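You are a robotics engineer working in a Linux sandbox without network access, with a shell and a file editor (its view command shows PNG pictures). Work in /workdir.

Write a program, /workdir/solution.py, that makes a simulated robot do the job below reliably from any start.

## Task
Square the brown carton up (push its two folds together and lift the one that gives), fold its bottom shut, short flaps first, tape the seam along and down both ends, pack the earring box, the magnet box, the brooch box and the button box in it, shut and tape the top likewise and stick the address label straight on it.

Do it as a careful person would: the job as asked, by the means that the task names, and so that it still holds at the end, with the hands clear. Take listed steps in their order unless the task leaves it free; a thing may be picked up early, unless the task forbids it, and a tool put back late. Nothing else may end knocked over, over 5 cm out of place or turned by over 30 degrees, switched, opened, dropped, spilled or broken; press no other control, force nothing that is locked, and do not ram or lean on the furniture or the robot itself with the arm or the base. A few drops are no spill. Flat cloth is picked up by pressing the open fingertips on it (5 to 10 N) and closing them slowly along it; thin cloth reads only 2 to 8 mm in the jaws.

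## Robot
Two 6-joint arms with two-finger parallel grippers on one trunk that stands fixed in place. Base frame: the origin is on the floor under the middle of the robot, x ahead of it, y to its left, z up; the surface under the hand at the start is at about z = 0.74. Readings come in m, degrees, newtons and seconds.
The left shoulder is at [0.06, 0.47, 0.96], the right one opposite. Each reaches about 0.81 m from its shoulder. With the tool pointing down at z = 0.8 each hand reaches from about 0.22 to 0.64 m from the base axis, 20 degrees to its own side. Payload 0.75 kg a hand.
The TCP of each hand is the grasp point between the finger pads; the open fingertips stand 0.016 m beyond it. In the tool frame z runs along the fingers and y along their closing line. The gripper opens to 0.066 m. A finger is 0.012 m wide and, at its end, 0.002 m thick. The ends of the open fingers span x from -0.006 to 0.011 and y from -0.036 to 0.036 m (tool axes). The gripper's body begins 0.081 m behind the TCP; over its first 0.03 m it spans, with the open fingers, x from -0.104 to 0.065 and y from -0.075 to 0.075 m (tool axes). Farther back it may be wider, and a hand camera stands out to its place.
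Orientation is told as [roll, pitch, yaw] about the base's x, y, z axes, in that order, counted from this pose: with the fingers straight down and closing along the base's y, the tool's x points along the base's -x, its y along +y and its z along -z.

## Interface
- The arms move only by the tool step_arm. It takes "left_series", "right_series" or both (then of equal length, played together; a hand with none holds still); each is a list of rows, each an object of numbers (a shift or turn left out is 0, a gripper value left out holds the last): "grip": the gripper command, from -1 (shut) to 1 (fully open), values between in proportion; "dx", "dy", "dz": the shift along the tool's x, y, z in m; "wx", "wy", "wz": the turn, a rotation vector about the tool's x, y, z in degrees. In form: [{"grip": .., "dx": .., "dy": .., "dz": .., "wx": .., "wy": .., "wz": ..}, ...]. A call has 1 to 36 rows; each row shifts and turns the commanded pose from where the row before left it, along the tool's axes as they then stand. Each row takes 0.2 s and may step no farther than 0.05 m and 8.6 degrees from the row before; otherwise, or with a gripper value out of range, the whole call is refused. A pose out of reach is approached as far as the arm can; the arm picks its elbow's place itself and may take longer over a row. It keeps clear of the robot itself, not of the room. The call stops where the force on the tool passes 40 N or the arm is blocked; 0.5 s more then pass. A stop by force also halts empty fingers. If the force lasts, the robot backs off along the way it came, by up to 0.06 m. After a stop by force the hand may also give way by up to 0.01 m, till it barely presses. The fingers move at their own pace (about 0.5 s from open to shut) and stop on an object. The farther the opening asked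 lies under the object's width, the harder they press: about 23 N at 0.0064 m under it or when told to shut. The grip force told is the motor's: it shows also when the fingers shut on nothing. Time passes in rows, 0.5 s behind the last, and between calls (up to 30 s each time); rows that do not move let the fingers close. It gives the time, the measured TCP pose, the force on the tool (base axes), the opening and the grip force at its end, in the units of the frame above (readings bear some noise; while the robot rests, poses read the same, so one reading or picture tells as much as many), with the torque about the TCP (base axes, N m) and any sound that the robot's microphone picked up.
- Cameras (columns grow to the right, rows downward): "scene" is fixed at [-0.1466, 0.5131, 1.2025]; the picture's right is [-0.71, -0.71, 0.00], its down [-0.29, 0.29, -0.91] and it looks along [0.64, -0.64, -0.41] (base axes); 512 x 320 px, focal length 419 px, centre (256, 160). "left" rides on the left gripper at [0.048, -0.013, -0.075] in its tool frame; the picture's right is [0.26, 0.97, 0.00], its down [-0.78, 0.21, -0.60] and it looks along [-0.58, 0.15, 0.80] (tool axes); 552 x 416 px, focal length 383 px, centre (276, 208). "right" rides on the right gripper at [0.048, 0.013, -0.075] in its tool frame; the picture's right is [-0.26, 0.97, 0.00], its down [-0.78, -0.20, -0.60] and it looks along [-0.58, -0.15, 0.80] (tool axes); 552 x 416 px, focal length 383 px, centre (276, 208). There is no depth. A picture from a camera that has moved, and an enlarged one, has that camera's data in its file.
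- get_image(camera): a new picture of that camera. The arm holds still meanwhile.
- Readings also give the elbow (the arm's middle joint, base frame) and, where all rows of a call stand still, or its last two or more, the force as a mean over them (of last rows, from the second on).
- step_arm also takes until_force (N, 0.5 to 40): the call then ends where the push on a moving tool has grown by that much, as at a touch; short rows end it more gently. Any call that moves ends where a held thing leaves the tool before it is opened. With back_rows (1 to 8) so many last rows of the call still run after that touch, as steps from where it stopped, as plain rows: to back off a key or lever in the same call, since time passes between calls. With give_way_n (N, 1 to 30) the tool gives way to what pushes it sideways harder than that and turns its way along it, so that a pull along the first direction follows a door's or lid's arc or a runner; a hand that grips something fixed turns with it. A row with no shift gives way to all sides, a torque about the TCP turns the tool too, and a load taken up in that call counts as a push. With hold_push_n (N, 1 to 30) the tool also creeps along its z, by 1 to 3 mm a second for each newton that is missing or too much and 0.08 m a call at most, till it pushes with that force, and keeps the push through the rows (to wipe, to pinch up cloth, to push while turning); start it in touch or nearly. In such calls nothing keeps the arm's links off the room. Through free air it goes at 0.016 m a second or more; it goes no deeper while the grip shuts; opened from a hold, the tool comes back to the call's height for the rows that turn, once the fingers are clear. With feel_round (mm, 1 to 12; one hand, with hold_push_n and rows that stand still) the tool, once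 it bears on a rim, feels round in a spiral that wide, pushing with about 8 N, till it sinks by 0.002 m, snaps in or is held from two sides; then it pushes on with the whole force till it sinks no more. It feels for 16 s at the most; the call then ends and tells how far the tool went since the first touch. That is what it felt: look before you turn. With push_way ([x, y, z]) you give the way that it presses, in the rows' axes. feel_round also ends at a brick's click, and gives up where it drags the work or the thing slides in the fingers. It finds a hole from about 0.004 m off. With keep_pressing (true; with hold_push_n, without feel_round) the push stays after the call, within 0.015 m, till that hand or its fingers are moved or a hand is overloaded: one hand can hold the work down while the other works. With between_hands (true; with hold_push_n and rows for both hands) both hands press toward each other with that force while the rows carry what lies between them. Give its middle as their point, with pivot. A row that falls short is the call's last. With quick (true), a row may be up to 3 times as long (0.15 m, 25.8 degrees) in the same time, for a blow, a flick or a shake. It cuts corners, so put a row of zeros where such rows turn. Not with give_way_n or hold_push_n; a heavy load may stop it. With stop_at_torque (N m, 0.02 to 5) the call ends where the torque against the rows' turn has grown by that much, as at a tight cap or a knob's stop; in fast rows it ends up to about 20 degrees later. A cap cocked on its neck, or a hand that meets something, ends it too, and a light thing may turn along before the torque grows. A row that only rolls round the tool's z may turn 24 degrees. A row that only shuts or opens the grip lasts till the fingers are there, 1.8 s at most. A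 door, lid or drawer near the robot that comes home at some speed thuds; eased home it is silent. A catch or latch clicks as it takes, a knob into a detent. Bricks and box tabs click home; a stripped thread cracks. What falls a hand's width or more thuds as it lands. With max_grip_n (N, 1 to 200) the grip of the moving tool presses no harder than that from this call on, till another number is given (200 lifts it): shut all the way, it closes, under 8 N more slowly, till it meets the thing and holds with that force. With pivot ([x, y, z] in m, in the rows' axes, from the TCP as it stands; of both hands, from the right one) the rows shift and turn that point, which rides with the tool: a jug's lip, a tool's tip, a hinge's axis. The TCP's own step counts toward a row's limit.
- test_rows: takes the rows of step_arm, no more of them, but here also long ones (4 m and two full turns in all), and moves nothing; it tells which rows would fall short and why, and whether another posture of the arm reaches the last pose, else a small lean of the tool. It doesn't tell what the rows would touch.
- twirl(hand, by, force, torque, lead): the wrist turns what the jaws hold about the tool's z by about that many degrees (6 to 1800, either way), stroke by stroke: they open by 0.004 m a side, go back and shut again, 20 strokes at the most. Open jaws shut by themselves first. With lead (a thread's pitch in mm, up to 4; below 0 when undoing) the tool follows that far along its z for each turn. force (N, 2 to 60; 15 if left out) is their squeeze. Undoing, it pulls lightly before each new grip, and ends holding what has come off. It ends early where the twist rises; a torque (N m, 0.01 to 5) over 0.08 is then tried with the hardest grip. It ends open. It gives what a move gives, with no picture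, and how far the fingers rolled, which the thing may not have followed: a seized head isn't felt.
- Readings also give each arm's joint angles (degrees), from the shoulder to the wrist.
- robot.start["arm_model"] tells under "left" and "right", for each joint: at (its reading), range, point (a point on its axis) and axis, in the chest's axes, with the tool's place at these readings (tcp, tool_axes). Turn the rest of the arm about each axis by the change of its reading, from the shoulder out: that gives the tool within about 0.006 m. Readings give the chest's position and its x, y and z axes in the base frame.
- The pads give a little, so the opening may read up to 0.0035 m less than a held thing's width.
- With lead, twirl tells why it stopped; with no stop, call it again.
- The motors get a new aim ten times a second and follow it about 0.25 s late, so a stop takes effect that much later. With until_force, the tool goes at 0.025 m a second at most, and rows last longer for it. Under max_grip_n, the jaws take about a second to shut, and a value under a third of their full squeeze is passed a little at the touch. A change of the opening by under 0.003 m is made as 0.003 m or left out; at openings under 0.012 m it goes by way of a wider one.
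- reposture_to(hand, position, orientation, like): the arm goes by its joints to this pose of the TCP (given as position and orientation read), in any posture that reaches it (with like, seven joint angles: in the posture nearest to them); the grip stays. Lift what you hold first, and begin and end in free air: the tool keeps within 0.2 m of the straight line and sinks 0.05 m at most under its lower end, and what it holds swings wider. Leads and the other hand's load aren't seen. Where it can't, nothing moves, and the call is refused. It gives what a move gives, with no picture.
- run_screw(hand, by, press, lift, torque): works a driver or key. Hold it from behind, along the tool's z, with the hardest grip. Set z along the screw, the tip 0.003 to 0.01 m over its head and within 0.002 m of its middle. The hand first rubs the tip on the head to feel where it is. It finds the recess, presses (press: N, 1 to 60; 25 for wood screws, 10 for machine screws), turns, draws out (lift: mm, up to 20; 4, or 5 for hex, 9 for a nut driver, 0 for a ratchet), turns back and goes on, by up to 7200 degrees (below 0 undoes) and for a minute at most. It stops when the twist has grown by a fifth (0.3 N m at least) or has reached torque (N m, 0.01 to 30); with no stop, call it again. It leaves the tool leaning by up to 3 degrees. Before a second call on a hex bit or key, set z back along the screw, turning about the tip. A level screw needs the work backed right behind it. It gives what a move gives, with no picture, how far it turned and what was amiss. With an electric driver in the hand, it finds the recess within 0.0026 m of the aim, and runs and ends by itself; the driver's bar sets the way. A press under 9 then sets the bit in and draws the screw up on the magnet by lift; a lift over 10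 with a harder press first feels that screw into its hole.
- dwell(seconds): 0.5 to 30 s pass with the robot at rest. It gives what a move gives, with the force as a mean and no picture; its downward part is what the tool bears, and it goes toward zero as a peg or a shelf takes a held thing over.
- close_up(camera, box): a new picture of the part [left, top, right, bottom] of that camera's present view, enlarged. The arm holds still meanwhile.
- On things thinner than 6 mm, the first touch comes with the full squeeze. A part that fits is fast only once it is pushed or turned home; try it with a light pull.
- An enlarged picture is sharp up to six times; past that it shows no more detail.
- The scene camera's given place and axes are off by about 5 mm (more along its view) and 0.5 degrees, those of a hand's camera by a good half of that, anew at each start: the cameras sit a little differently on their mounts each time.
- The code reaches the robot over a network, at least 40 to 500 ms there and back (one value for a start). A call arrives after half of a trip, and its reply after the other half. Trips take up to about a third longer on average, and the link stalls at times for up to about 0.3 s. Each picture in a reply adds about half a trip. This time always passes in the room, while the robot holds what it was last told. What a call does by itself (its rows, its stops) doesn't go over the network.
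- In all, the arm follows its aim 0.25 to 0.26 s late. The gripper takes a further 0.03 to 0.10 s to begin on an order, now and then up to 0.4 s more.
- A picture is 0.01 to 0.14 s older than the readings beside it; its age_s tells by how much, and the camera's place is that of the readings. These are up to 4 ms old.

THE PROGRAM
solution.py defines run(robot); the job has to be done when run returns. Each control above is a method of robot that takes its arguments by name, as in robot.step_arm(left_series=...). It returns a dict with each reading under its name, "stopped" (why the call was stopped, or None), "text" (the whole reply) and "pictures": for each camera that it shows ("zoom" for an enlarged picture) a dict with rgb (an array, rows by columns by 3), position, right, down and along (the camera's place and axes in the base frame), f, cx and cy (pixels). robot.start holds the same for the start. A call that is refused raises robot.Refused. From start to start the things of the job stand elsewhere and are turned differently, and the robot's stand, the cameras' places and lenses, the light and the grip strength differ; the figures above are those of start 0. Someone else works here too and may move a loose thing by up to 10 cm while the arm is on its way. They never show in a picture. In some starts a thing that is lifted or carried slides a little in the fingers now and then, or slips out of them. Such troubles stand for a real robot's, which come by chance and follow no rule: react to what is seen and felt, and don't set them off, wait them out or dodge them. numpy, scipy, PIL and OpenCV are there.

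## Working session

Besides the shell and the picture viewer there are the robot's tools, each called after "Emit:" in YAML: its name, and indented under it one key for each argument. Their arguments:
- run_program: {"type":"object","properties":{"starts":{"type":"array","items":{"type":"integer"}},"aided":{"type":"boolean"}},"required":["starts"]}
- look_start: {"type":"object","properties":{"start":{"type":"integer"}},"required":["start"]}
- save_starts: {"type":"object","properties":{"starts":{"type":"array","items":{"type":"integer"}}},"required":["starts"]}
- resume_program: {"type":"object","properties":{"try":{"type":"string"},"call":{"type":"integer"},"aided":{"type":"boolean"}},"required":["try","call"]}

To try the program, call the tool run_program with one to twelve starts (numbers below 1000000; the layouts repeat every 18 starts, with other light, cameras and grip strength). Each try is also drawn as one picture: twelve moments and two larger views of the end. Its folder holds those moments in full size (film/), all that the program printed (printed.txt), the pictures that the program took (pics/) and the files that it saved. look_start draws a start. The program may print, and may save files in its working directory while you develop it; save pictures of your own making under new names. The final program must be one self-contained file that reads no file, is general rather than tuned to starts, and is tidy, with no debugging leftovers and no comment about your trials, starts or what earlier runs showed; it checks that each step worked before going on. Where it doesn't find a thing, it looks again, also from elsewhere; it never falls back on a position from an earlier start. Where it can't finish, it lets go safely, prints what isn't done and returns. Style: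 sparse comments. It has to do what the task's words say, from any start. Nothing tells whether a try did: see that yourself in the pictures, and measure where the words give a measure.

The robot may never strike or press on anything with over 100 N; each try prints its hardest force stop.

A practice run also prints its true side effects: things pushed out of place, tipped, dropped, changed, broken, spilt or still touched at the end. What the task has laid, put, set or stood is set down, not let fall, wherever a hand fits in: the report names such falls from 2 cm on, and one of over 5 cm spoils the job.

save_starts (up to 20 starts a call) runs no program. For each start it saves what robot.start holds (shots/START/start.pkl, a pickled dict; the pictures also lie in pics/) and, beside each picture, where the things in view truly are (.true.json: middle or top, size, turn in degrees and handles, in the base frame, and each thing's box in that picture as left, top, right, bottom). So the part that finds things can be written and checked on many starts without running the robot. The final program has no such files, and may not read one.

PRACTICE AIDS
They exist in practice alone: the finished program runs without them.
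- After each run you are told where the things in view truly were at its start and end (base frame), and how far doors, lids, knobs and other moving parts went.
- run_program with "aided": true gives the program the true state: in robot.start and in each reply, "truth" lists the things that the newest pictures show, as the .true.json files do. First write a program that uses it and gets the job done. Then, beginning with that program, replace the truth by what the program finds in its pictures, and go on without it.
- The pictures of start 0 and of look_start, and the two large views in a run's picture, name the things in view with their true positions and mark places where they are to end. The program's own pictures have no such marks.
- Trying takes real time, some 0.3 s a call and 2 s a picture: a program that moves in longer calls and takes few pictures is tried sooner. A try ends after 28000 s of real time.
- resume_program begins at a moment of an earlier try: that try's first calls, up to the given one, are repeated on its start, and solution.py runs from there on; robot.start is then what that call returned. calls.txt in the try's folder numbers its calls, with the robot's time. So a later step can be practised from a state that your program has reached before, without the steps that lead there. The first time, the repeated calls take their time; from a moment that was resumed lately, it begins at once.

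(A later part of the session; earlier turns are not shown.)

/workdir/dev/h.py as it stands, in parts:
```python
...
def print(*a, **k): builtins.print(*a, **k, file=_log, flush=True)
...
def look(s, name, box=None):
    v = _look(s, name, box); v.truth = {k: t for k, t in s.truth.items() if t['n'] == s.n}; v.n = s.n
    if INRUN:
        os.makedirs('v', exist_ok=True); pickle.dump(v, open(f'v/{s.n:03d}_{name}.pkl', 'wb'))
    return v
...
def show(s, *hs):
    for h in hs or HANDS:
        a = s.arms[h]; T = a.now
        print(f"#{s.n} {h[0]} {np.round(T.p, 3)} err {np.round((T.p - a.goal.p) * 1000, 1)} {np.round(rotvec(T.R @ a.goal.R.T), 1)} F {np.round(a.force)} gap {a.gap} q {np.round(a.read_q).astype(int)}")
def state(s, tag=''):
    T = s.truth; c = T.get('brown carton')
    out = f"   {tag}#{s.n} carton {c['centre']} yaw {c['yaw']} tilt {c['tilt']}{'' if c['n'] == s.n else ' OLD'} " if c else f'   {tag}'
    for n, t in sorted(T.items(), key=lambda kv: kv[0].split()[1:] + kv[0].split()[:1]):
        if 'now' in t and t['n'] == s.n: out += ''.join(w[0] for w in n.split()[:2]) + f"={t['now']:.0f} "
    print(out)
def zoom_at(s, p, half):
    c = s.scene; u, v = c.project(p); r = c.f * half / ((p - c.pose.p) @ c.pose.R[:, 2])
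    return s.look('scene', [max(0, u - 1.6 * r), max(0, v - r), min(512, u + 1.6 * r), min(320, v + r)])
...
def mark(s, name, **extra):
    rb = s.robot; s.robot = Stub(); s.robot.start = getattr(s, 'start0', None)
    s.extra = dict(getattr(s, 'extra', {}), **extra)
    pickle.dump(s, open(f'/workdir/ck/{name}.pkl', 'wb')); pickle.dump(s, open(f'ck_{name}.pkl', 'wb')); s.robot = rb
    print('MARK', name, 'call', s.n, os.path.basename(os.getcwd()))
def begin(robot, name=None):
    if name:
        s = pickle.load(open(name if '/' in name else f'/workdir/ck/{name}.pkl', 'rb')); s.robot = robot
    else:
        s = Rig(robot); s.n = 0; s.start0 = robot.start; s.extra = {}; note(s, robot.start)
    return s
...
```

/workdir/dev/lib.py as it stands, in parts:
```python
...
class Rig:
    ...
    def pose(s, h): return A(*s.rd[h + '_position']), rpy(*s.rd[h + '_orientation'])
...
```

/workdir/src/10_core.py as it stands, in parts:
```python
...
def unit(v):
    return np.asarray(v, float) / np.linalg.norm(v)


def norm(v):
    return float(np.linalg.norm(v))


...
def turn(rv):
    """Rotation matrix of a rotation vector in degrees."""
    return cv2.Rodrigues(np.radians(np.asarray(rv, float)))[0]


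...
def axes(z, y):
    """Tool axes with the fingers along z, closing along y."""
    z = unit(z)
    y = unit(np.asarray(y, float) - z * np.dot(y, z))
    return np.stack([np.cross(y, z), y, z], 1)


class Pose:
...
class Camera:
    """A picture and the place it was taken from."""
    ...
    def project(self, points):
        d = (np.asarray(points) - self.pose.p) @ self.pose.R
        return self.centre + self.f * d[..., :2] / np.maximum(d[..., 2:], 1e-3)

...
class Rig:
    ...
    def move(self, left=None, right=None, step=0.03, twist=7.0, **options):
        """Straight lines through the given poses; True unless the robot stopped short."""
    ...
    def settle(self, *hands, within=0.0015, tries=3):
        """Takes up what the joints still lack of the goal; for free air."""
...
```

```bash
cd /workdir; cat > solution.py <<'E'
import sys; sys.path.insert(0, '/workdir/dev')
from h import *
def run(robot):
    g = begin(robot, 'cal1')
    C = Pose((0.426, -0.021, TABLE), turn(Z * -97)); u, v = C.R[:, 0], C.R[:, 1]
    dz = 0.003
    def lean(t): return np.radians(t)
    t = lean(48); RL = axes(u * np.sin(t) - Z * np.cos(t), v)
    if RL[2, 0] > 0: RL = axes(RL[:, 2], -v)
    tipL = vec(0.009, 0, 0.016)
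    def L(p): return Pose(p - RL @ tipL, RL)
    t = lean(40); RR = axes(-u * np.sin(t) - Z * np.cos(t), -u)
    tipR = vec(0.003, -0.034, 0.016)
    def Rr(p): return Pose(p - RR @ tipR, RR)
    print(RL, RR)
    g.move(left=L(C @ vec(-0.125, 0, 0.12)), right=Rr(C @ vec(0.275, 0, 0.12)), grip=dict(left=-1, right=1))
    g.move(left=L(C @ vec(-0.125, 0, 0.02)), right=Rr(C @ vec(0.275, 0, 0.02)), rest=1); g.settle('left', 'right'); show(g)
    for z in (0.008, 0.004, 0.0, -0.004):
        g.move(left=L(C @ vec(-0.118, 0, z)), right=Rr(C @ vec(0.275, 0, max(z, 0.0))), rest=1); show(g)
        print('  tips', C.inv @ (g.left.now @ tipL), C.inv @ (g.right.now @ tipR))
    zoom_at(g, C @ vec(0.07, 0, 0.05), 0.16); state(g)
    mark(g, 'sq0')
    for x in (0.255, 0.245, 0.235):
        g.move(right=Rr(C @ vec(x, 0, 0.002)), step=0.005, rest=1); show(g)
        print('  tips', C.inv @ (g.left.now @ tipL), C.inv @ (g.right.now @ tipR))
        zoom_at(g, C @ vec(0.07, 0, 0.05), 0.16); state(g)
    g.look('right'); g.look('left')
    for a in (15, 30):
        r = np.radians(a)
        g.move(right=Rr(C @ vec(0.095 + 0.14 * np.cos(r), 0, 0.125 * np.sin(r))), step=0.01, rest=1); show(g)
        zoom_at(g, C @ vec(0.07, 0, 0.05), 0.16); state(g)
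E
```

```text
(no output)
```

Emit:
resume_program:
  try: "010_start1"
  call: 31
  aided: true

```text
start 1: the program ran to its end; ended at 85 s after 22 calls; force stops 1, the hardest at 40 N; side effects: order label is still touched; picture: runs/011_start1/film.png
truly, at the start (base frame, m): brown carton middle [0.426, -0.021, 0.742], turned -97.0 degrees; earring box middle [0.309, 0.33, 0.753], turned -161.0 degrees; brown carton inside top [0.384, -0.016, 0.818], turned -97.0 degrees; magnet box middle [0.36, 0.175, 0.755], turned -72.0 degrees; brooch box middle [0.467, 0.209, 0.752], turned 169.0 degrees; button box middle [0.445, 0.319, 0.754], turned 4.0 degrees; address label middle [0.567, 0.21, 0.815], turned -76.0 degrees; brown carton front bottom flap middle [0.34, -0.011, 0.742], turned to 0.0 degrees (shut 90.0, open 0.0); brown carton left bottom flap middle [0.348, 0.018, 0.748], turned to 0.0 degrees (shut 90.0, open 0.0); brown carton back bottom flap middle [0.323, -0.16, 0.751], turned to 0.0 degrees (shut 90.0, open 0.0); brown carton left wall middle [0.43, 0.009, 0.748], turned to 2.0 degrees (shut 90.0, open 0.0); brown carton back wall middle [0.409, -0.17, 0.751], turned to 178.0 degrees (shut 90.0, open 0.0); brown carton left top flap middle [0.511, -0.001, 0.748], turned to 0.0 degrees (shut 90.0, open 0.0); brown carton front top flap middle [0.512, -0.031, 0.742], turned to 0.0 degrees (shut 90.0, open 0.0); brown carton back top flap middle [0.495, -0.18, 0.751], turned to 0.0 degrees (shut 90.0, open 0.0); carton leaflet middle [0.684, -0.096, 0.873], turned -101.0 degrees
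truly, at the end (base frame, m): brown carton middle [0.429, 0.006, 0.742], turned -96.0 degrees; earring box middle [0.309, 0.33, 0.753], turned -161.0 degrees; brown carton inside top [0.387, 0.011, 0.818], turned -96.0 degrees; magnet box middle [0.36, 0.175, 0.755], turned -72.0 degrees; brooch box middle [0.467, 0.209, 0.752], turned 169.0 degrees; button box middle [0.445, 0.319, 0.754], turned 4.0 degrees; address label middle [0.568, 0.21, 0.821], turned -76.0 degrees; brown carton left wall middle [0.432, 0.036, 0.748], turned to 2.0 degrees (shut 90.0, open 0.0); brown carton left top flap middle [0.514, 0.027, 0.748], turned to 0.0 degrees (shut 90.0, open 0.0); brown carton right wall middle [0.409, -0.173, 0.744], turned to 2.0 degrees (shut 90.0, open 0.0); brown carton back wall middle [0.412, -0.143, 0.751], turned to 178.0 degrees (shut 90.0, open 0.0); brown carton left bottom flap middle [0.35, 0.045, 0.748], turned to 0.0 degrees (shut 90.0, open 0.0); brown carton front top flap middle [0.515, -0.004, 0.742], turned to 0.0 degrees (shut 90.0, open 0.0); brown carton right top flap middle [0.491, -0.182, 0.744], turned to -0.0 degrees (shut 90.0, open 0.0); brown carton back top flap middle [0.498, -0.153, 0.751], turned to 0.0 degrees (shut 90.0, open 0.0); brown carton front bottom flap middle [0.343, 0.015, 0.742], turned to 0.0 degrees (shut 90.0, open 0.0)
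truly, parts that move: brown carton front bottom flap turns from 90 (shut) to 0 (open) degrees: 0 at the start, 0 to 0 on the way, 0 at the end; brown carton left bottom flap turns from 90 (shut) to 0 (open) degrees: 0 at the start, 0 to 0 on the way, 0 at the end; brown carton back bottom flap turns from 90 (shut) to 0 (open) degrees: 0 at the start, 0 to 0 on the way, 0 at the end; brown carton left wall turns from 90 (shut) to 0 (open) degrees: 2 at the start, 2 to 2 on the way, 2 at the end; brown carton back wall turns from 90 (shut) to 0 (open) degrees: 178 at the start, 178 to 178 on the way, 178 at the end; brown carton left top flap turns from 90 (shut) to 0 (open) degrees: 0 at the start, 0 to 0 on the way, 0 at the end; brown carton front top flap turns from 90 (shut) to 0 (open) degrees: 0 at the start, 0 to 0 on the way, 0 at the end; brown carton back top flap turns from 90 (shut) to 0 (open) degrees: 0 at the start, 0 to 0 on the way, 0 at the end
```

```bash
cd /workdir; cat $(dev/L)/log.txt; dev/sv -c 3 -s 0.8 -8
```

```text
[[ 0.0815  0.9925 -0.0906]
 [ 0.6641 -0.1219 -0.7376]
 [-0.7431 -0.     -0.6691]] [[-0.9925  0.0934  0.0783]
 [ 0.1219  0.7603  0.638 ]
 [ 0.      0.6428 -0.766 ]]
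#36 l [0.445 0.108 0.781] err [ 2.7 -0.7  3.3] [-0.5 -0.8  0.1] F [ 2. -0. 11.] gap 0.0 q [-26  44  94 -74  48 121]
#36 r [ 0.396 -0.279  0.793] err [-1.1 -0.2 -0.6] [ 0.2  0.1 -0.1] F [ 1. -0.  4.] gap 0.0659 q [ 10  25 126  75  39 -42]
#37 l [0.449 0.102 0.779] err [ 8.3  0.4 13.9] [-1.  -1.8  0.1] F [-17.  14.  24.] gap 0.0 q [-27  45  93 -75  48 122]
#37 r [ 0.396 -0.279  0.782] err [-1.  -0.2 -0.6] [ 0.3  0.  -0.1] F [-4. -1.  4.] gap 0.0659 q [ 10  27 126  78  38 -45]
  tips [-0.1192  0.0088  0.0219] [ 0.2751 -0.001   0.0073]
#38 l [0.45  0.101 0.779] err [ 9.3 -0.8 17.5] [-1.2 -2.2 -0.1] F [-19.  16.  26.] gap 0.0 q [-27  45  92 -75  48 123]
#38 r [ 0.397 -0.279  0.778] err [-0.1 -0.3 -0.2] [ 0.2  0.2 -0.1] F [-8. -1.  6.] gap 0.0659 q [ 10  28 126  78  38 -45]
  tips [-0.118   0.0101  0.0216] [ 0.2752 -0.0002  0.0037]
   STOP 39 stopped in row 2 (left hand): the force on the tool passed its limit at 40 N (the readings are from after the stop); the commanded pose is now the mea
#39 l [0.452 0.1   0.779] err [0. 0. 0.] [0. 0. 0.] F [-2.  0.  3.] gap 0.0 q [-27  45  92 -76  48 124]
#39 r [ 0.397 -0.279  0.777] err [0. 0. 0.] [0. 0. 0.] F [-2. -2.  6.] gap 0.0651 q [ 10  28 126  79  38 -46]
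  tips [-0.1166  0.0122  0.0213] [ 0.2753 -0.0002  0.0024]
#40 l [0.453 0.099 0.779] err [11.5 -3.2 25.4] [-1.9 -3.1 -0.2] F [-10.  10.  23.] gap 0.0 q [-27  45  92 -76  48 124]
#40 r [ 0.398 -0.279  0.777] err [ 0.3 -0.3  2.6] [ 0.4  0.4 -0.4] F [-12.  -8.  10.] gap 0.0655 q [ 10  28 126  78  38 -46]
  tips [-0.1158  0.0128  0.0216] [ 0.275  -0.      0.0025]
   #41 carton [0.426, -0.021, 0.742] yaw -97.0 tilt 0 bb=0 fb=0 lb=0 bt=0 ft=0 lt=0 bw=178 lw=2 
MARK sq0 call 41 011_start1
#42 l [0.453 0.099 0.779] err [11.6 -3.4 25.5] [-1.9 -3.1 -0.1] F [-9.  9. 25.] gap 0.0 q [-27  45  92 -76  48 124]
#42 r [ 0.404 -0.258  0.781] err [4.5 0.7 4.9] [-0.  -0.9  0.1] F [-6. -3.  3.] gap 0.0659 q [ 14  28 124  79  36 -44]
  tips [-0.1156  0.0129  0.0217] [0.2537 0.005  0.0068]
   #43 carton [0.427, -0.016, 0.742] yaw -97.0 tilt 0 bb=0 fb=0 lb=0 bt=0 ft=0 lt=0 bw=178 lw=2 
#44 l [0.453 0.098 0.779] err [11.6 -3.5 25.5] [-2.  -3.1 -0.1] F [-9.  9. 24.] gap 0.0 q [-27  45  92 -77  48 124]
#44 r [ 0.405 -0.248  0.782] err [4.  0.6 6.2] [-0.1 -1.1  0.2] F [-6. -4.  6.] gap 0.0659 q [ 15  28 123  80  36 -43]
  tips [-0.1154  0.0129  0.0217] [0.2439 0.0046 0.0081]
   #45 carton [0.427, -0.005, 0.742] yaw -96.0 tilt 0 bb=0 fb=-0 lb=0 bt=0 ft=0 lt=0 bw=178 lw=2 
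#46 l [0.453 0.098 0.779] err [11.7 -3.6 25.5] [-2.  -3.1 -0.1] F [-8.  9. 23.] gap 0.0 q [-27  45  92 -77  48 124]
#46 r [ 0.406 -0.238  0.782] err [4.  1.  5.7] [ 0.3 -1.   0. ] F [-6. -3.  5.] gap 0.0659 q [ 17  29 122  81  35 -42]
  tips [-0.1153  0.013   0.0217] [0.2333 0.0044 0.0075]
   #47 carton [0.428, 0.005, 0.742] yaw -96.0 tilt 0 bb=0 fb=0 lb=0 bt=0 ft=0 lt=0 bw=178 lw=2 
#50 l [0.453 0.098 0.779] err [11.9 -3.8 25.4] [-2.  -3.2 -0. ] F [-6.  7. 23.] gap 0.0 q [-27  45  92 -77  48 125]
#50 r [ 0.406 -0.233  0.809] err [3.4 0.9 2.5] [ 0.  -0.8  0.3] F [ 0.  1. -8.] gap 0.0659 q [ 17  24 122  75  36 -34]
   #51 carton [0.429, 0.006, 0.742] yaw -96.0 tilt 0 bb=0 lb=0 bt=0 ft=0 lt=0 rt=-0 bw=178 lw=2 rw=2 
#52 l [0.453 0.098 0.779] err [12.  -3.9 25.4] [-2.  -3.2 -0.1] F [-7.  7. 23.] gap 0.0 q [-27  45  92 -77  48 124]
#52 r [ 0.408 -0.22   0.839] err [3.6 0.8 2.8] [-0.1 -0.8  0.1] F [ 0.  0. -8.] gap 0.0659 q [ 20  20 120  69  37 -24]
   #53 carton [0.429, 0.006, 0.742] yaw -96.0 tilt 0 fb=0 lb=0 bt=0 ft=0 lt=0 rt=-0 bw=178 lw=2 rw=2 
[41, 43, 45, 47, 48, 49, 51, 53]
```

View /workdir/tmp/m.png

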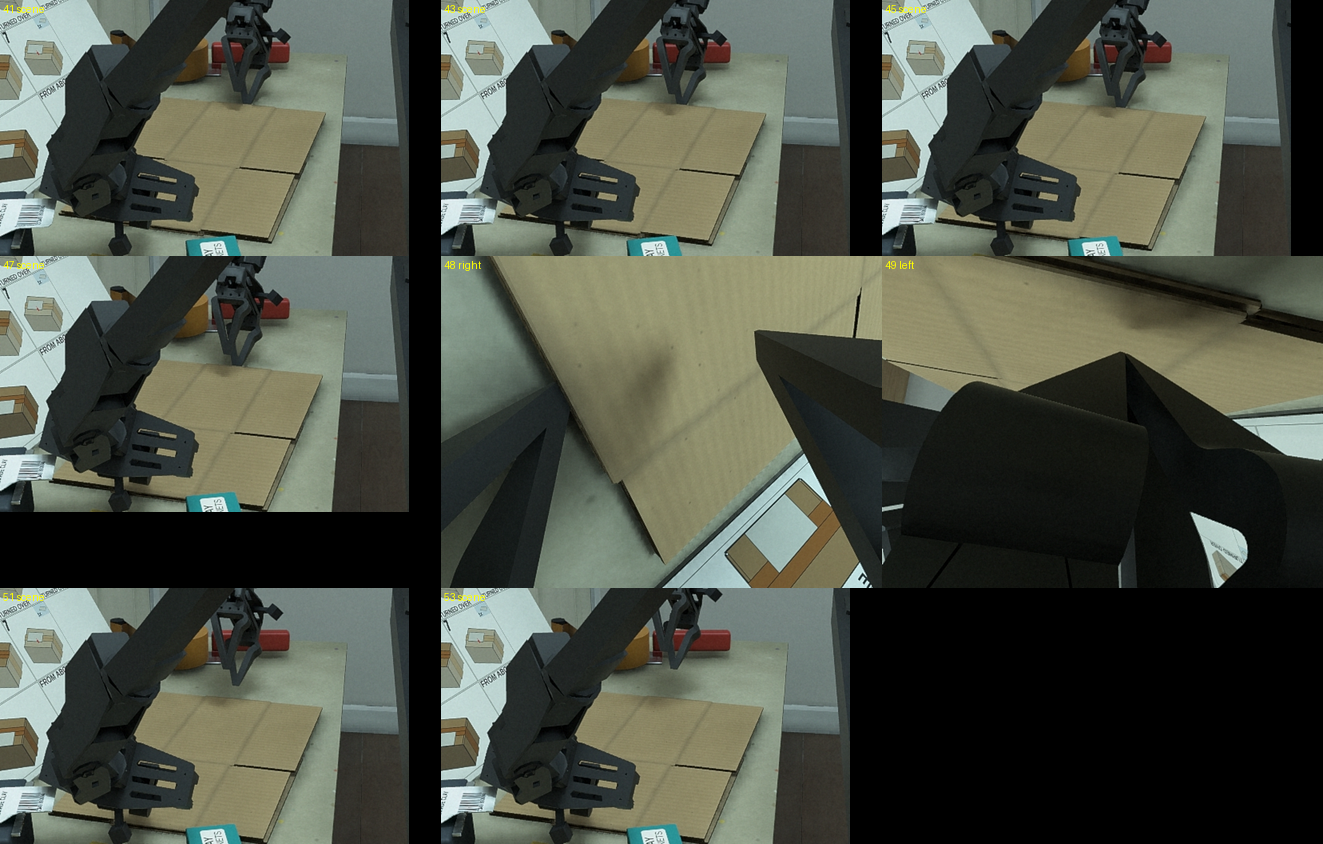

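```bash
cd /workdir
cat > solution.py <<'E'
import sys; sys.path.insert(0, '/workdir/dev')
from h import *
def run(robot):
    g = begin(robot, 'cal1')
    C = Pose((0.426, -0.021, TABLE), turn(Z * -97)); u, v = C.R[:, 0], C.R[:, 1]
    t = np.radians(44); RL = axes(turn(Z * 12) @ u * np.sin(t) - Z * np.cos(t), turn(Z * 12) @ v)
    if RL[2, 0] > 0: RL = axes(RL[:, 2], -RL[:, 1])
    tipL = vec(0.009, 0, 0.016)
    def L(p): return Pose(p - RL @ tipL, RL)
    t = np.radians(42); RR = axes(-u * np.sin(t) - Z * np.cos(t), -u)
    tipR = vec(0.003, -0.034, 0.016)
    def Rr(p): return Pose(p - RR @ tipR, RR)
    V = -0.03
    def rep():
        show(g); print('  tips', C.inv @ (g.left.now @ tipL), C.inv @ (g.right.now @ tipR))
    g.move(left=L(C @ vec(-0.125, V, 0.12)), right=Rr(C @ vec(0.275, V, 0.12)), grip=dict(left=-1, right=1))
    g.move(left=L(C @ vec(-0.125, V, 0.02)), right=Rr(C @ vec(0.275, V, 0.02)), rest=1); rep()
    g.move(left=L(C @ vec(-0.118, V, -0.005)), right=Rr(C @ vec(0.27, V, -0.003)), rest=1); rep()
    zoom_at(g, C @ vec(0.07, 0, 0.05), 0.16); state(g)
    mark(g, 'sq0')
    for x in (0.245, 0.232):
        g.move(right=Rr(C @ vec(x, V, -0.003)), step=0.005, rest=1); rep()
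        zoom_at(g, C @ vec(0.07, 0, 0.05), 0.16); state(g)
    g.look('right'); g.look('left')
    for a in (8, 20, 35):
        r = np.radians(a)
        g.move(right=Rr(C @ vec(0.092 + 0.14 * np.cos(r), V, 0.135 * np.sin(r))), step=0.01, rest=1); rep()
        zoom_at(g, C @ vec(0.07, 0, 0.05), 0.16); state(g)
    g.look('right')
    mark(g, 'sq1')
E
```

```text
(no output)
```

Emit:
resume_program:
  try: "010_start1"
  call: 31
  aided: true

```text
start 1: the program ran to its end; ended at 78 s after 17 calls; force stops 1, the hardest at 45 N; side effects: order right is still touched; order left is still touched; picture: runs/012_start1/film.png
truly, at the start (base frame, m): brown carton middle [0.426, -0.021, 0.742], turned -97.0 degrees; earring box middle [0.309, 0.33, 0.753], turned -161.0 degrees; brown carton inside top [0.384, -0.016, 0.818], turned -97.0 degrees; magnet box middle [0.36, 0.175, 0.755], turned -72.0 degrees; brooch box middle [0.467, 0.209, 0.752], turned 169.0 degrees; button box middle [0.445, 0.319, 0.754], turned 4.0 degrees; address label middle [0.567, 0.21, 0.815], turned -76.0 degrees; brown carton front bottom flap middle [0.34, -0.011, 0.742], turned to 0.0 degrees (shut 90.0, open 0.0); brown carton left bottom flap middle [0.348, 0.018, 0.748], turned to 0.0 degrees (shut 90.0, open 0.0); brown carton back bottom flap middle [0.323, -0.16, 0.751], turned to 0.0 degrees (shut 90.0, open 0.0); brown carton left wall middle [0.43, 0.009, 0.748], turned to 2.0 degrees (shut 90.0, open 0.0); brown carton back wall middle [0.409, -0.17, 0.751], turned to 178.0 degrees (shut 90.0, open 0.0); brown carton left top flap middle [0.511, -0.001, 0.748], turned to 0.0 degrees (shut 90.0, open 0.0); brown carton front top flap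 middle [0.512, -0.031, 0.742], turned to 0.0 degrees (shut 90.0, open 0.0); brown carton back top flap middle [0.495, -0.18, 0.751], turned to 0.0 degrees (shut 90.0, open 0.0); carton leaflet middle [0.684, -0.096, 0.873], turned -101.0 degrees
truly, at the end (base frame, m): brown carton middle [0.43, -0.007, 0.771], turned -97.0 degrees; earring box middle [0.309, 0.33, 0.753], turned -161.0 degrees; magnet box middle [0.36, 0.175, 0.755], turned -72.0 degrees; brooch box middle [0.467, 0.209, 0.752], turned 169.0 degrees; button box middle [0.445, 0.319, 0.754], turned 4.0 degrees; address label middle [0.567, 0.21, 0.815], turned -76.0 degrees; brown carton right wall middle [0.408, -0.178, 0.824], turned to 2.0 degrees (shut 90.0, open 0.0); brown carton right bottom flap middle [0.326, -0.168, 0.824], turned to -0.0 degrees (shut 90.0, open 0.0); brown carton back wall middle [0.412, -0.148, 0.822], turned to 178.0 degrees (shut 90.0, open 0.0); brown carton left wall middle [0.434, 0.023, 0.769], turned to 2.0 degrees (shut 90.0, open 0.0); brown carton back bottom flap middle [0.326, -0.137, 0.822], turned to 0.0 degrees (shut 90.0, open 0.0); brown carton left bottom flap middle [0.352, 0.034, 0.769], turned to 0.0 degrees (shut 90.0, open 0.0); brown carton front bottom flap middle [0.344, 0.004, 0.771], turned to 0.0 degrees (shut 90.0, open 0.0); brown carton back top flap middle [0.498, -0.159, 0.822], turned to 0.0 degrees (shut 90.0, open 0.0); brown carton left top flap middle [0.516, 0.013, 0.769], turned to 0.0 degrees (shut 90.0, open 0.0); brown carton front top flap middle [0.516, -0.018, 0.771], turned to 0.0 degrees (shut 90.0, open 0.0)
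truly, parts that move: brown carton front bottom flap turns from 90 (shut) to 0 (open) degrees: 0 at the start, 0 to 0 on the way, 0 at the end; brown carton left bottom flap turns from 90 (shut) to 0 (open) degrees: 0 at the start, 0 to 0 on the way, 0 at the end; brown carton back bottom flap turns from 90 (shut) to 0 (open) degrees: 0 at the start, 0 to 0 on the way, 0 at the end; brown carton left wall turns from 90 (shut) to 0 (open) degrees: 2 at the start, 2 to 2 on the way, 2 at the end; brown carton back wall turns from 90 (shut) to 0 (open) degrees: 178 at the start, 178 to 178 on the way, 178 at the end; brown carton left top flap turns from 90 (shut) to 0 (open) degrees: 0 at the start, 0 to 0 on the way, 0 at the end; brown carton front top flap turns from 90 (shut) to 0 (open) degrees: 0 at the start, 0 to 0 on the way, 0 at the end; brown carton back top flap turns from 90 (shut) to 0 (open) degrees: 0 at the start, 0 to 0 on the way, 0 at the end
```

```bash
cd /workdir; cat $(dev/L)/log.txt; dev/sv -c 3 -s 0.8 -9
```

```text
#33 l [0.411 0.112 0.779] err [0.2 0.8 1.3] [-0.1  0.2  0.1] F [-7.  6.  5.] gap 0.0 q [-31  37 108 -85  35 122]
#33 r [ 0.366 -0.277  0.795] err [-1.  -0.4  0.3] [ 0.1  0.3 -0.1] F [-1. -1.  6.] gap 0.0659 q [ 11  22 133  83  39 -49]
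  tips [-0.1258 -0.03    0.0213] [ 0.2754 -0.0312  0.0203]
#34 l [0.413 0.106 0.761] err [3.  1.2 8.6] [-0.5 -0.3  0.2] F [-15.  16.  18.] gap 0.0 q [-32  40 106 -89  34 126]
#34 r [ 0.368 -0.274  0.777] err [ 0.1 -2.4  5.2] [ 0.2  0.3 -0.5] F [-15. -15.  30.] gap 0.0651 q [ 11  26 132  87  38 -54]
  tips [-0.1195 -0.027   0.0036] [ 0.2723 -0.0299  0.0022]
   #35 carton [0.426, -0.021, 0.742] yaw -97.0 tilt 0 bb=0 fb=0 lb=0 bt=0 ft=0 lt=0 bw=178 lw=2 
MARK sq0 call 35 012_start1
   STOP 36 stopped in row 3 (right hand): the force on the tool passed its limit at 45 N (the readings are from after the stop); the commanded pose is now the me
#36 l [0.414 0.105 0.761] err [3.6 0.3 8.4] [-0.6 -0.6  0.1] F [ 2. -1.  0.] gap 0.0 q [-32  40 106 -90  34 126]
#36 r [ 0.369 -0.272  0.777] err [0. 0. 0.] [0. 0. 0.] F [-13. -14.  21.] gap 0.0655 q [ 12  26 132  87  38 -53]
  tips [-0.1185 -0.0262  0.0035] [ 0.271  -0.0296  0.0025]
   #37 carton [0.426, -0.021, 0.742] yaw -97.0 tilt 0 bb=0 fb=0 lb=0 bt=0 ft=0 lt=0 bw=178 lw=2 
#38 l [0.415 0.106 0.761] err [4.7 1.5 8.5] [-0.8 -0.5  0.4] F [1. 0. 2.] gap 0.0 q [-32  40 106 -90  34 127]
#38 r [ 0.38  -0.239  0.778] err [ 7.1 -5.4  6.4] [ 0.6 -0.6 -1.7] F [ -7. -14.  14.] gap 0.0659 q [ 17  27 129  92  36 -52]
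  tips [-0.1199 -0.0253  0.0036] [ 0.236  -0.0224  0.0032]
   #39 carton [0.43, -0.011, 0.744] yaw -97.0 tilt 1 bb=0 fb=0 lb=0 bt=0 ft=0 lt=0 bw=178 lw=2 
#42 l [0.415 0.106 0.761] err [4.8 1.7 8.6] [-0.8 -0.5  0.4] F [1. 1. 0.] gap 0.0 q [-32  40 106 -90  34 126]
#42 r [ 0.376 -0.234  0.794] err [ 2.8 -1.6  1.1] [ 0.3 -0.3 -1. ] F [ 8.  1. -9.] gap 0.0659 q [ 18  24 129  88  36 -47]
  tips [-0.1201 -0.0252  0.0037] [ 0.2316 -0.0271  0.0197]
   #43 carton [0.429, -0.011, 0.75] yaw -97.0 tilt 4 bb=0 fb=0 lb=0 rb=-0 bt=0 rt=-0 bw=178 lw=2 rw=2 
#44 l [0.415 0.106 0.761] err [4.8 1.8 8.6] [-0.7 -0.5  0.5] F [1. 1. 0.] gap 0.0 q [-32  40 106 -90  34 127]
#44 r [ 0.377 -0.227  0.822] err [ 3.1 -2.1  1.2] [ 0.2 -0.2 -0.9] F [-0. -2. -8.] gap 0.0659 q [ 19  19 128  81  36 -37]
  tips [-0.1202 -0.0252  0.0037] [ 0.225  -0.0268  0.0473]
   #45 carton [0.43, -0.01, 0.759] yaw -97.0 tilt 9 bb=0 fb=0 lb=0 rb=-0 bt=0 rt=-0 bw=178 lw=2 rw=2 
#46 l [0.415 0.106 0.761] err [4.8 2.  8.5] [-0.7 -0.5  0.5] F [2. 0. 0.] gap 0.0 q [-32  40 106 -90  34 127]
#46 r [ 0.378 -0.21   0.856] err [ 2.2 -1.1  3.7] [ 0.2 -0.2 -0.8] F [-1.  1. -6.] gap 0.0659 q [ 22  15 126  74  36 -25]
  tips [-0.1204 -0.0252  0.0036] [ 0.2073 -0.0278  0.081 ]
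   #47 carton [0.43, -0.007, 0.771] yaw -97.0 tilt 16 bb=0 fb=0 lb=0 rb=-0 bt=0 rt=-0 bw=178 lw=2 rw=2 
MARK sq1 call 48 012_start1
[35, 37, 39, 40, 41, 43, 45, 47, 48]
```

View /workdir/tmp/m.png

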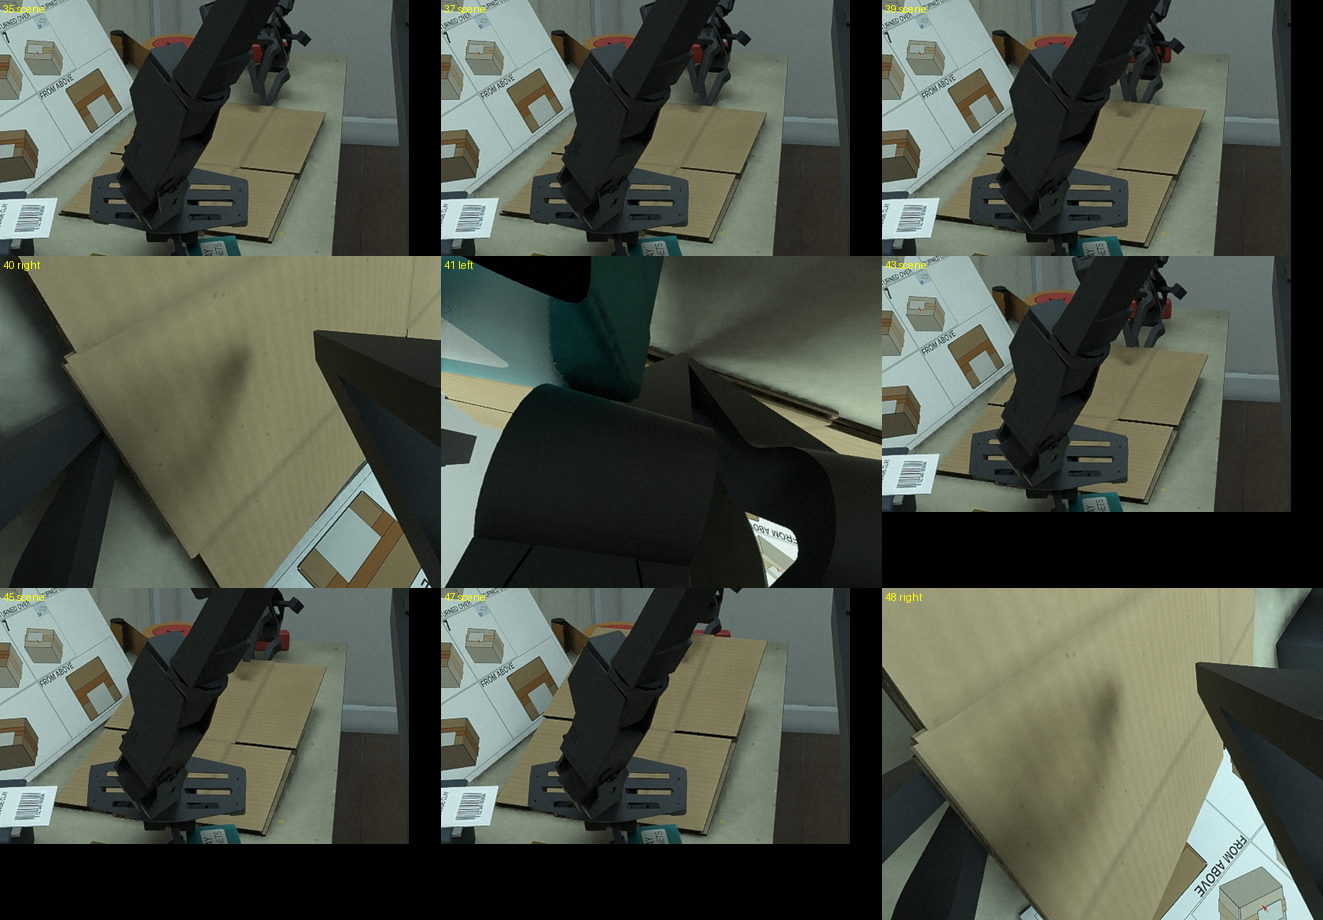

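```bash
cd /workdir; cat > solution.py <<'E'
import sys; sys.path.insert(0, '/workdir/dev')
from h import *
def run(robot):
    g = begin(robot, 'cal1')
    C = Pose((0.426, -0.021, TABLE + 0.0025), turn(Z * -97)); u, v = C.R[:, 0], C.R[:, 1]
    t = np.radians(44); RL = axes(turn(Z * 8) @ u * np.sin(t) - Z * np.cos(t), turn(Z * 8) @ v)
    if RL[2, 0] > 0: RL = axes(RL[:, 2], -RL[:, 1])
    tipL = vec(0.009, 0, 0.016)
    def L(p): return Pose(p - RL @ tipL, RL)
    t = np.radians(20); RR = axes(-u * np.sin(t) - Z * np.cos(t), -u)
    tipR = vec(0.003, -0.034, 0.016)
    def Rr(p): return Pose(p - RR @ tipR, RR)
    V = -0.02
    def rep():
        print(f'#{g.n} tips', np.round(C.inv @ (g.left.now @ tipL) * 1000, 1), np.round(C.inv @ (g.right.now @ tipR) * 1000, 1), 'F', g.left.force, g.right.force, g.right.gap)
    g.move(left=L(C @ vec(-0.125, V, 0.12)), right=Rr(C @ vec(0.275, V, 0.12)), grip=dict(left=-1, right=1))
    g.move(left=L(C @ vec(-0.125, V, 0.02)), right=Rr(C @ vec(0.275, V, 0.02)), rest=1); rep()
    g.move(left=L(C @ vec(-0.118, V, -0.002)), right=Rr(C @ vec(0.265, V, 0.0)), rest=1); rep()
    mark(g, 'sq0')
    for x in (0.25, 0.24, 0.232):
        g.move(right=Rr(C @ vec(x, V, 0.0)), step=0.005, rest=1); rep()
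    zoom_at(g, C @ vec(0.07, 0, 0.05), 0.16); state(g)
    g.look('right')
    for a in (4, 8, 15, 25, 40, 55):
        r = np.radians(a); rad = 0.15 - 0.012 + 0.006 * a / 55
        g.move(right=Rr(C @ vec(0.092 + rad * np.cos(r), V, rad * np.sin(r))), step=0.01, rest=1); rep()
        zoom_at(g, C @ vec(0.07, 0, 0.05), 0.16); state(g)
    g.look('right')
    mark(g, 'sq1')
E
```

```text
(no output)
```

Emit:
resume_program:
  try: "010_start1"
  call: 31
  aided: true

```text
start 1: the program ran to its end; ended at 83 s after 21 calls; force stops 0; side effects: order left is still touched; order right is still touched; picture: runs/013_start1/film.png
truly, at the start (base frame, m): brown carton middle [0.426, -0.021, 0.742], turned -97.0 degrees; earring box middle [0.309, 0.33, 0.753], turned -161.0 degrees; brown carton inside top [0.384, -0.016, 0.818], turned -97.0 degrees; magnet box middle [0.36, 0.175, 0.755], turned -72.0 degrees; brooch box middle [0.467, 0.209, 0.752], turned 169.0 degrees; button box middle [0.445, 0.319, 0.754], turned 4.0 degrees; address label middle [0.567, 0.21, 0.815], turned -76.0 degrees; brown carton front bottom flap middle [0.34, -0.011, 0.742], turned to 0.0 degrees (shut 90.0, open 0.0); brown carton left bottom flap middle [0.348, 0.018, 0.748], turned to 0.0 degrees (shut 90.0, open 0.0); brown carton back bottom flap middle [0.323, -0.16, 0.751], turned to 0.0 degrees (shut 90.0, open 0.0); brown carton left wall middle [0.43, 0.009, 0.748], turned to 2.0 degrees (shut 90.0, open 0.0); brown carton back wall middle [0.409, -0.17, 0.751], turned to 178.0 degrees (shut 90.0, open 0.0); brown carton left top flap middle [0.511, -0.001, 0.748], turned to 0.0 degrees (shut 90.0, open 0.0); brown carton front top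 flap middle [0.512, -0.031, 0.742], turned to 0.0 degrees (shut 90.0, open 0.0); brown carton back top flap middle [0.495, -0.18, 0.751], turned to 0.0 degrees (shut 90.0, open 0.0); carton leaflet middle [0.684, -0.096, 0.873], turned -101.0 degrees
truly, at the end (base frame, m): brown carton middle [0.436, 0.001, 0.792], turned -96.0 degrees; earring box middle [0.309, 0.33, 0.753], turned -161.0 degrees; brown carton inside top [0.398, 0.042, 0.859], turned -96.0 degrees; magnet box middle [0.36, 0.175, 0.755], turned -72.0 degrees; brooch box middle [0.467, 0.209, 0.752], turned 169.0 degrees; button box middle [0.445, 0.319, 0.754], turned 4.0 degrees; address label middle [0.567, 0.21, 0.815], turned -76.0 degrees; brown carton back wall middle [0.422, -0.125, 0.872], turned to 178.0 degrees (shut 90.0, open 0.0); brown carton back bottom flap middle [0.336, -0.116, 0.872], turned to 0.0 degrees (shut 90.0, open 0.0); brown carton left wall middle [0.439, 0.03, 0.783], turned to 2.0 degrees (shut 90.0, open 0.0); brown carton left bottom flap middle [0.357, 0.039, 0.783], turned to 0.0 degrees (shut 90.0, open 0.0); brown carton back top flap middle [0.508, -0.135, 0.872], turned to 0.0 degrees (shut 90.0, open 0.0); brown carton front bottom flap middle [0.35, 0.01, 0.792], turned to 0.0 degrees (shut 90.0, open 0.0); brown carton left top flap middle [0.521, 0.021, 0.783], turned to 0.0 degrees (shut 90.0, open 0.0); brown carton front top flap middle [0.522, -0.009, 0.792], turned to 0.0 degrees (shut 90.0, open 0.0); label feeder middle [0.593, 0.217, 0.777], turned -76.0 degrees
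truly, parts that move: brown carton front bottom flap turns from 90 (shut) to 0 (open) degrees: 0 at the start, 0 to 0 on the way, 0 at the end; brown carton left bottom flap turns from 90 (shut) to 0 (open) degrees: 0 at the start, 0 to 0 on the way, 0 at the end; brown carton back bottom flap turns from 90 (shut) to 0 (open) degrees: 0 at the start, 0 to 0 on the way, 0 at the end; brown carton left wall turns from 90 (shut) to 0 (open) degrees: 2 at the start, 2 to 2 on the way, 2 at the end; brown carton back wall turns from 90 (shut) to 0 (open) degrees: 178 at the start, 178 to 178 on the way, 178 at the end; brown carton left top flap turns from 90 (shut) to 0 (open) degrees: 0 at the start, 0 to 0 on the way, 0 at the end; brown carton front top flap turns from 90 (shut) to 0 (open) degrees: 0 at the start, 0 to 0 on the way, 0 at the end; brown carton back top flap turns from 90 (shut) to 0 (open) degrees: 0 at the start, 0 to 0 on the way, 0 at the end
```

```bash
cd /workdir; cat $(dev/L)/log.txt; dev/sv -c 3 -s 0.7 -6
```

```text
#33 tips [-125.5  -20.2   21.6] [275.4 -20.6  19.9] F [-7.4  5.5  4.8] [2.6 0.1 5.5] 0.0659
#34 tips [-119.1  -18.8    1.5] [265.5 -20.8   0.1] F [-11.    9.2   9.6] [-6.8 -3.4  5.3] 0.0659
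MARK sq0 call 34 013_start1
#35 tips [-118.4  -18.     1.3] [250.8 -19.5   0. ] F [-10.2   7.4   8.3] [-8.3 -5.5  5.4] 0.0659
#36 tips [-119.2  -16.9    1. ] [247.2 -18.6  -0.1] F [-7.7  7.7  7.4] [-12.  -15.4  11. ] 0.0659
#37 tips [-122.   -14.1    1.2] [244.1 -17.2  -0.1] F [-5.8 10.9  9.9] [-13.4 -21.4  14. ] 0.0659
   #38 carton [0.432, -0.009, 0.742] yaw -97.0 tilt 0 bb=0 fb=0 lb=0 bt=0 ft=0 lt=0 bw=178 lw=2 
#40 tips [-123.3  -12.8    1. ] [243.  -19.3   1.5] F [-6.8 12.5  8.6] [ -0.5 -10.9  -8.5] 0.0659
   #41 carton [0.433, -0.008, 0.742] yaw -98.0 tilt 0 bb=0 fb=0 lb=0 bt=0 ft=0 lt=0 bw=178 lw=2 
#42 tips [-123.7  -12.     1.1] [242.4 -19.7  10.5] F [-5.  12.  10.4] [ -1.5 -12.   -8.1] 0.0659
   #43 carton [0.433, -0.007, 0.745] yaw -98.0 tilt 2 bb=0 fb=0 lb=0 bt=0 ft=0 lt=0 bw=178 lw=2 
#44 tips [-124.8  -11.1    1. ] [240.5 -19.7  26.3] F [-3.3 11.9  9.3] [ -1.9 -13.8  -8.4] 0.0659
   #45 carton [0.434, -0.006, 0.749] yaw -98.0 tilt 4 bb=0 fb=0 lb=0 bt=0 ft=0 lt=0 bw=178 lw=2 
#46 tips [-126.   -10.2    1.2] [237.  -18.   50.2] F [-3.8 13.  10. ] [ -2.7 -16.9  -6.5] 0.0659
   #47 carton [0.435, -0.005, 0.756] yaw -98.0 tilt 8 bb=0 fb=0 lb=0 bt=0 ft=0 lt=0 bw=178 lw=2 
#48 tips [-130.4   -6.7    1.1] [226.4 -11.9  83.7] F [-3.4 17.9 11.5] [ -4.1 -25.9  -2.5] 0.0659
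   #49 carton [0.44, 0.001, 0.766] yaw -97.0 tilt 14 bb=0 fb=0 lb=0 bt=0 ft=0 lt=0 bw=178 lw=2 
#50 tips [-123.6  -10.8    1.4] [179.  -18.5 118.7] F [-4.5  4.1  4.7] [-4.3 -5.1 -2.7] 0.0659
   #51 carton [0.436, 0.001, 0.792] yaw -96.0 tilt 29 bb=0 fb=0 lb=0 bt=0 ft=0 lt=0 bw=178 lw=2 
MARK sq1 call 52 013_start1
[38, 39, 41, 43, 45, 47, 49, 51, 52]
```

View /workdir/tmp/m.png

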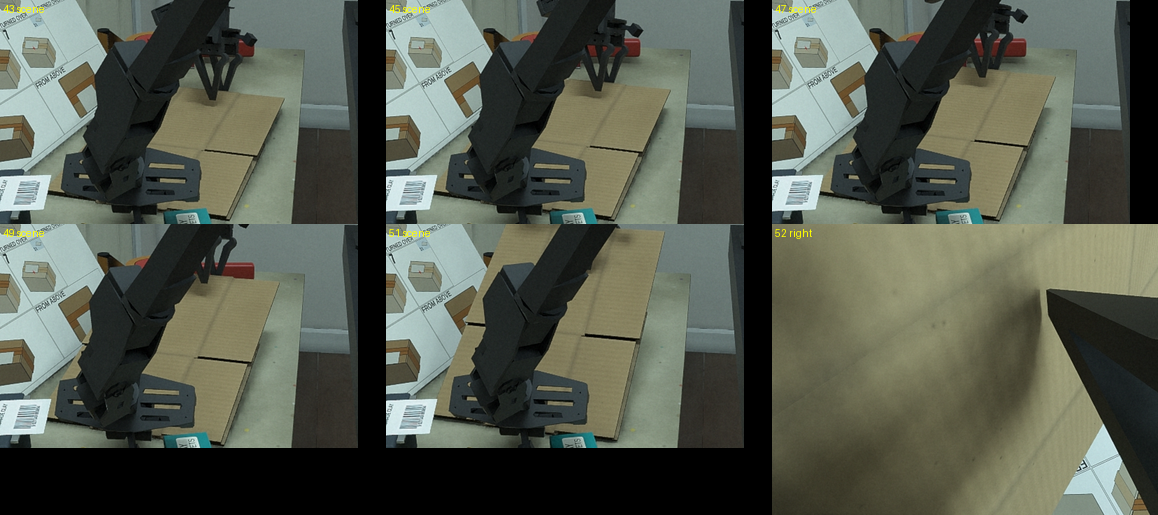

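```bash
cd /workdir; python3 - <<'E'
import json,glob
for s in range(18):
    T={}
    for f in glob.glob(f'shots/{s}/pics/*.true.json'):
        for t in json.load(open(f))['things']: T[t['name']]=t
    print(s,[ (k.split()[2],t['now'],t['centre'][2]) for k,t in T.items() if k.endswith('wall')], T.get('brown carton',{}).get('size'))
E
cat > solution.py <<'E'
import sys; sys.path.insert(0, '/workdir/dev')
from h import *
def aim(g, hand, eye, at, upv):
    a = g.arms[hand]; v0 = Camera(g.start0['pictures'][hand]); 
    a0 = Pose(g.start0[hand + '_position'], rpy(*g.start0[hand + '_orientation']))
    M = a0.inv @ v0.pose @ a.mount
    z = unit(at - eye); R = axes(z, -upv)
    return Pose(eye, R) @ M.inv
def shot(g, hand, p, half):
    v = g.look(hand); c = v.project(p); r = v.f * half / norm(p - v.pose.p)
    return g.look(hand, [max(0, c[0] - 1.33 * r), max(0, c[1] - r), min(552, c[0] + 1.33 * r), min(416, c[1] + r)])
def run(robot):
    g = begin(robot, 'cal1')
    C = Pose((0.426, -0.021, TABLE + 0.0025), turn(Z * -97)); u, v = C.R[:, 0], C.R[:, 1]
    t = np.radians(25); RR = axes(-u * np.sin(t) - Z * np.cos(t), -v)
    if RR[2, 0] > 0: RR = axes(RR[:, 2], v)
    RR = axes(-Z, v)
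    if RR[:, 0] @ u < 0: RR = axes(-Z, -v)
    g.move(right=Pose(C @ vec(0.27, -0.048, 0.1), RR)); g.move(right=Pose(C @ vec(0.27, -0.048, 0.03), RR), rest=2); show(g, 'right')
    shot(g, 'right', C @ vec(0.255, -0.046, 0.006), 0.018)
    RL = axes(-Z, v)
    if RL[:, 0] @ u > 0: RL = axes(-Z, -v)
    g.move(left=Pose(C @ vec(-0.12, -0.048, 0.1), RL)); g.move(left=Pose(C @ vec(-0.12, -0.048, 0.03), RL), rest=2); show(g, 'left')
    shot(g, 'left', C @ vec(-0.105, -0.046, 0.003), 0.018)
    g.move(left=Pose(C @ vec(-0.12, -0.048, 0.2), RL), right=Pose(C @ vec(0.27, -0.048, 0.2), RR))
    R = axes(-Z, -u)
    g.move(right=Pose(C @ vec(0.075, -0.135, 0.15), R)); g.move(right=Pose(C @ vec(0.075, -0.135, 0.035), R), rest=2); show(g, 'right')
    shot(g, 'right', C @ vec(0.075, -0.122, 0.005), 0.035)
    g.move(right=Pose(C @ vec(0.25, -0.135, 0.035), R), rest=2); show(g, 'right')
    shot(g, 'right', C @ vec(0.25, -0.122, 0.005), 0.02)
E
```

```text
0 [('back', 178.0, 0.751), ('left', 2.0, 0.748)] [0.21, 0.096, 0.004]
1 [('left', 2.0, 0.748), ('back', 178.0, 0.751)] [0.21, 0.096, 0.004]
2 [('left', 2.0, 0.748), ('back', 178.0, 0.751), ('right', 2.0, 0.744)] [0.21, 0.096, 0.004]
3 [('left', 2.0, 0.748), ('back', 178.0, 0.751)] [0.21, 0.096, 0.004]
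4 [('left', 2.0, 0.748), ('back', 178.0, 0.751), ('right', 2.0, 0.744)] [0.21, 0.096, 0.004]
5 [('left', 2.0, 0.748), ('back', 178.0, 0.751), ('right', 2.0, 0.744)] [0.21, 0.096, 0.004]
6 [('left', 2.0, 0.748), ('back', 178.0, 0.751), ('right', 2.0, 0.744)] [0.21, 0.096, 0.004]
7 [('back', 178.0, 0.751), ('left', 2.0, 0.748)] [0.21, 0.096, 0.004]
8 [('left', 2.0, 0.748), ('back', 178.0, 0.751)] [0.21, 0.096, 0.004]
9 [('left', 2.0, 0.748), ('back', 178.0, 0.751), ('right', 2.0, 0.744)] NoneTraceback (most recent call last):
  File "<stdin>", line 6, in <module>
KeyError: 'now'
```

Emit:
resume_program:
  try: "010_start1"
  call: 31
  aided: true

```text
start 1: the program ran to its end; ended at 82 s after 16 calls; force stops 0; side effects: none; picture: runs/014_start1/film.png
truly, at the start (base frame, m): brown carton middle [0.426, -0.021, 0.742], turned -97.0 degrees; earring box middle [0.309, 0.33, 0.753], turned -161.0 degrees; brown carton inside top [0.384, -0.016, 0.818], turned -97.0 degrees; magnet box middle [0.36, 0.175, 0.755], turned -72.0 degrees; brooch box middle [0.467, 0.209, 0.752], turned 169.0 degrees; button box middle [0.445, 0.319, 0.754], turned 4.0 degrees; address label middle [0.567, 0.21, 0.815], turned -76.0 degrees; brown carton front bottom flap middle [0.34, -0.011, 0.742], turned to 0.0 degrees (shut 90.0, open 0.0); brown carton left bottom flap middle [0.348, 0.018, 0.748], turned to 0.0 degrees (shut 90.0, open 0.0); brown carton back bottom flap middle [0.323, -0.16, 0.751], turned to 0.0 degrees (shut 90.0, open 0.0); brown carton left wall middle [0.43, 0.009, 0.748], turned to 2.0 degrees (shut 90.0, open 0.0); brown carton back wall middle [0.409, -0.17, 0.751], turned to 178.0 degrees (shut 90.0, open 0.0);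 brown carton left top flap middle [0.511, -0.001, 0.748], turned to 0.0 degrees (shut 90.0, open 0.0); brown carton front top flap middle [0.512, -0.031, 0.742], turned to 0.0 degrees (shut 90.0, open 0.0); brown carton back top flap middle [0.495, -0.18, 0.751], turned to 0.0 degrees (shut 90.0, open 0.0); carton leaflet middle [0.684, -0.096, 0.873], turned -101.0 degrees
truly, at the end (base frame, m): brown carton middle [0.426, -0.021, 0.742], turned -97.0 degrees; earring box middle [0.309, 0.33, 0.753], turned -161.0 degrees; brown carton inside top [0.384, -0.016, 0.818], turned -97.0 degrees; magnet box middle [0.36, 0.175, 0.755], turned -72.0 degrees; brooch box middle [0.467, 0.209, 0.752], turned 169.0 degrees; button box middle [0.445, 0.319, 0.754], turned 4.0 degrees; address label middle [0.567, 0.21, 0.815], turned -76.0 degrees; brown carton back bottom flap middle [0.323, -0.16, 0.751], turned to 0.0 degrees (shut 90.0, open 0.0); brown carton back wall middle [0.409, -0.17, 0.751], turned to 178.0 degrees (shut 90.0, open 0.0); brown carton left bottom flap middle [0.348, 0.018, 0.748], turned to 0.0 degrees (shut 90.0, open 0.0); brown carton left wall middle [0.43, 0.009, 0.748], turned to 2.0 degrees (shut 90.0, open 0.0); brown carton front bottom flap middle [0.34, -0.011, 0.742], turned to 0.0 degrees (shut 90.0, open 0.0); brown carton back top flap middle [0.495, -0.18, 0.751], turned to 0.0 degrees (shut 90.0, open 0.0); brown carton left top flap middle [0.511, -0.001, 0.748], turned to 0.0 degrees (shut 90.0, open 0.0); brown carton front top flap middle [0.512, -0.031, 0.742], turned to 0.0 degrees (shut 90.0, open 0.0); label feeder middle [0.593, 0.217, 0.777], turned -76.0 degrees
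truly, parts that move: brown carton front bottom flap turns from 90 (shut) to 0 (open) degrees: 0 at the start, 0 to 0 on the way, 0 at the end; brown carton left bottom flap turns from 90 (shut) to 0 (open) degrees: 0 at the start, 0 to 0 on the way, 0 at the end; brown carton back bottom flap turns from 90 (shut) to 0 (open) degrees: 0 at the start, 0 to 0 on the way, 0 at the end; brown carton left wall turns from 90 (shut) to 0 (open) degrees: 2 at the start, 2 to 2 on the way, 2 at the end; brown carton back wall turns from 90 (shut) to 0 (open) degrees: 178 at the start, 178 to 178 on the way, 178 at the end; brown carton left top flap turns from 90 (shut) to 0 (open) degrees: 0 at the start, 0 to 0 on the way, 0 at the end; brown carton front top flap turns from 90 (shut) to 0 (open) degrees: 0 at the start, 0 to 0 on the way, 0 at the end; brown carton back top flap turns from 90 (shut) to 0 (open) degrees: 0 at the start, 0 to 0 on the way, 0 at the end
```

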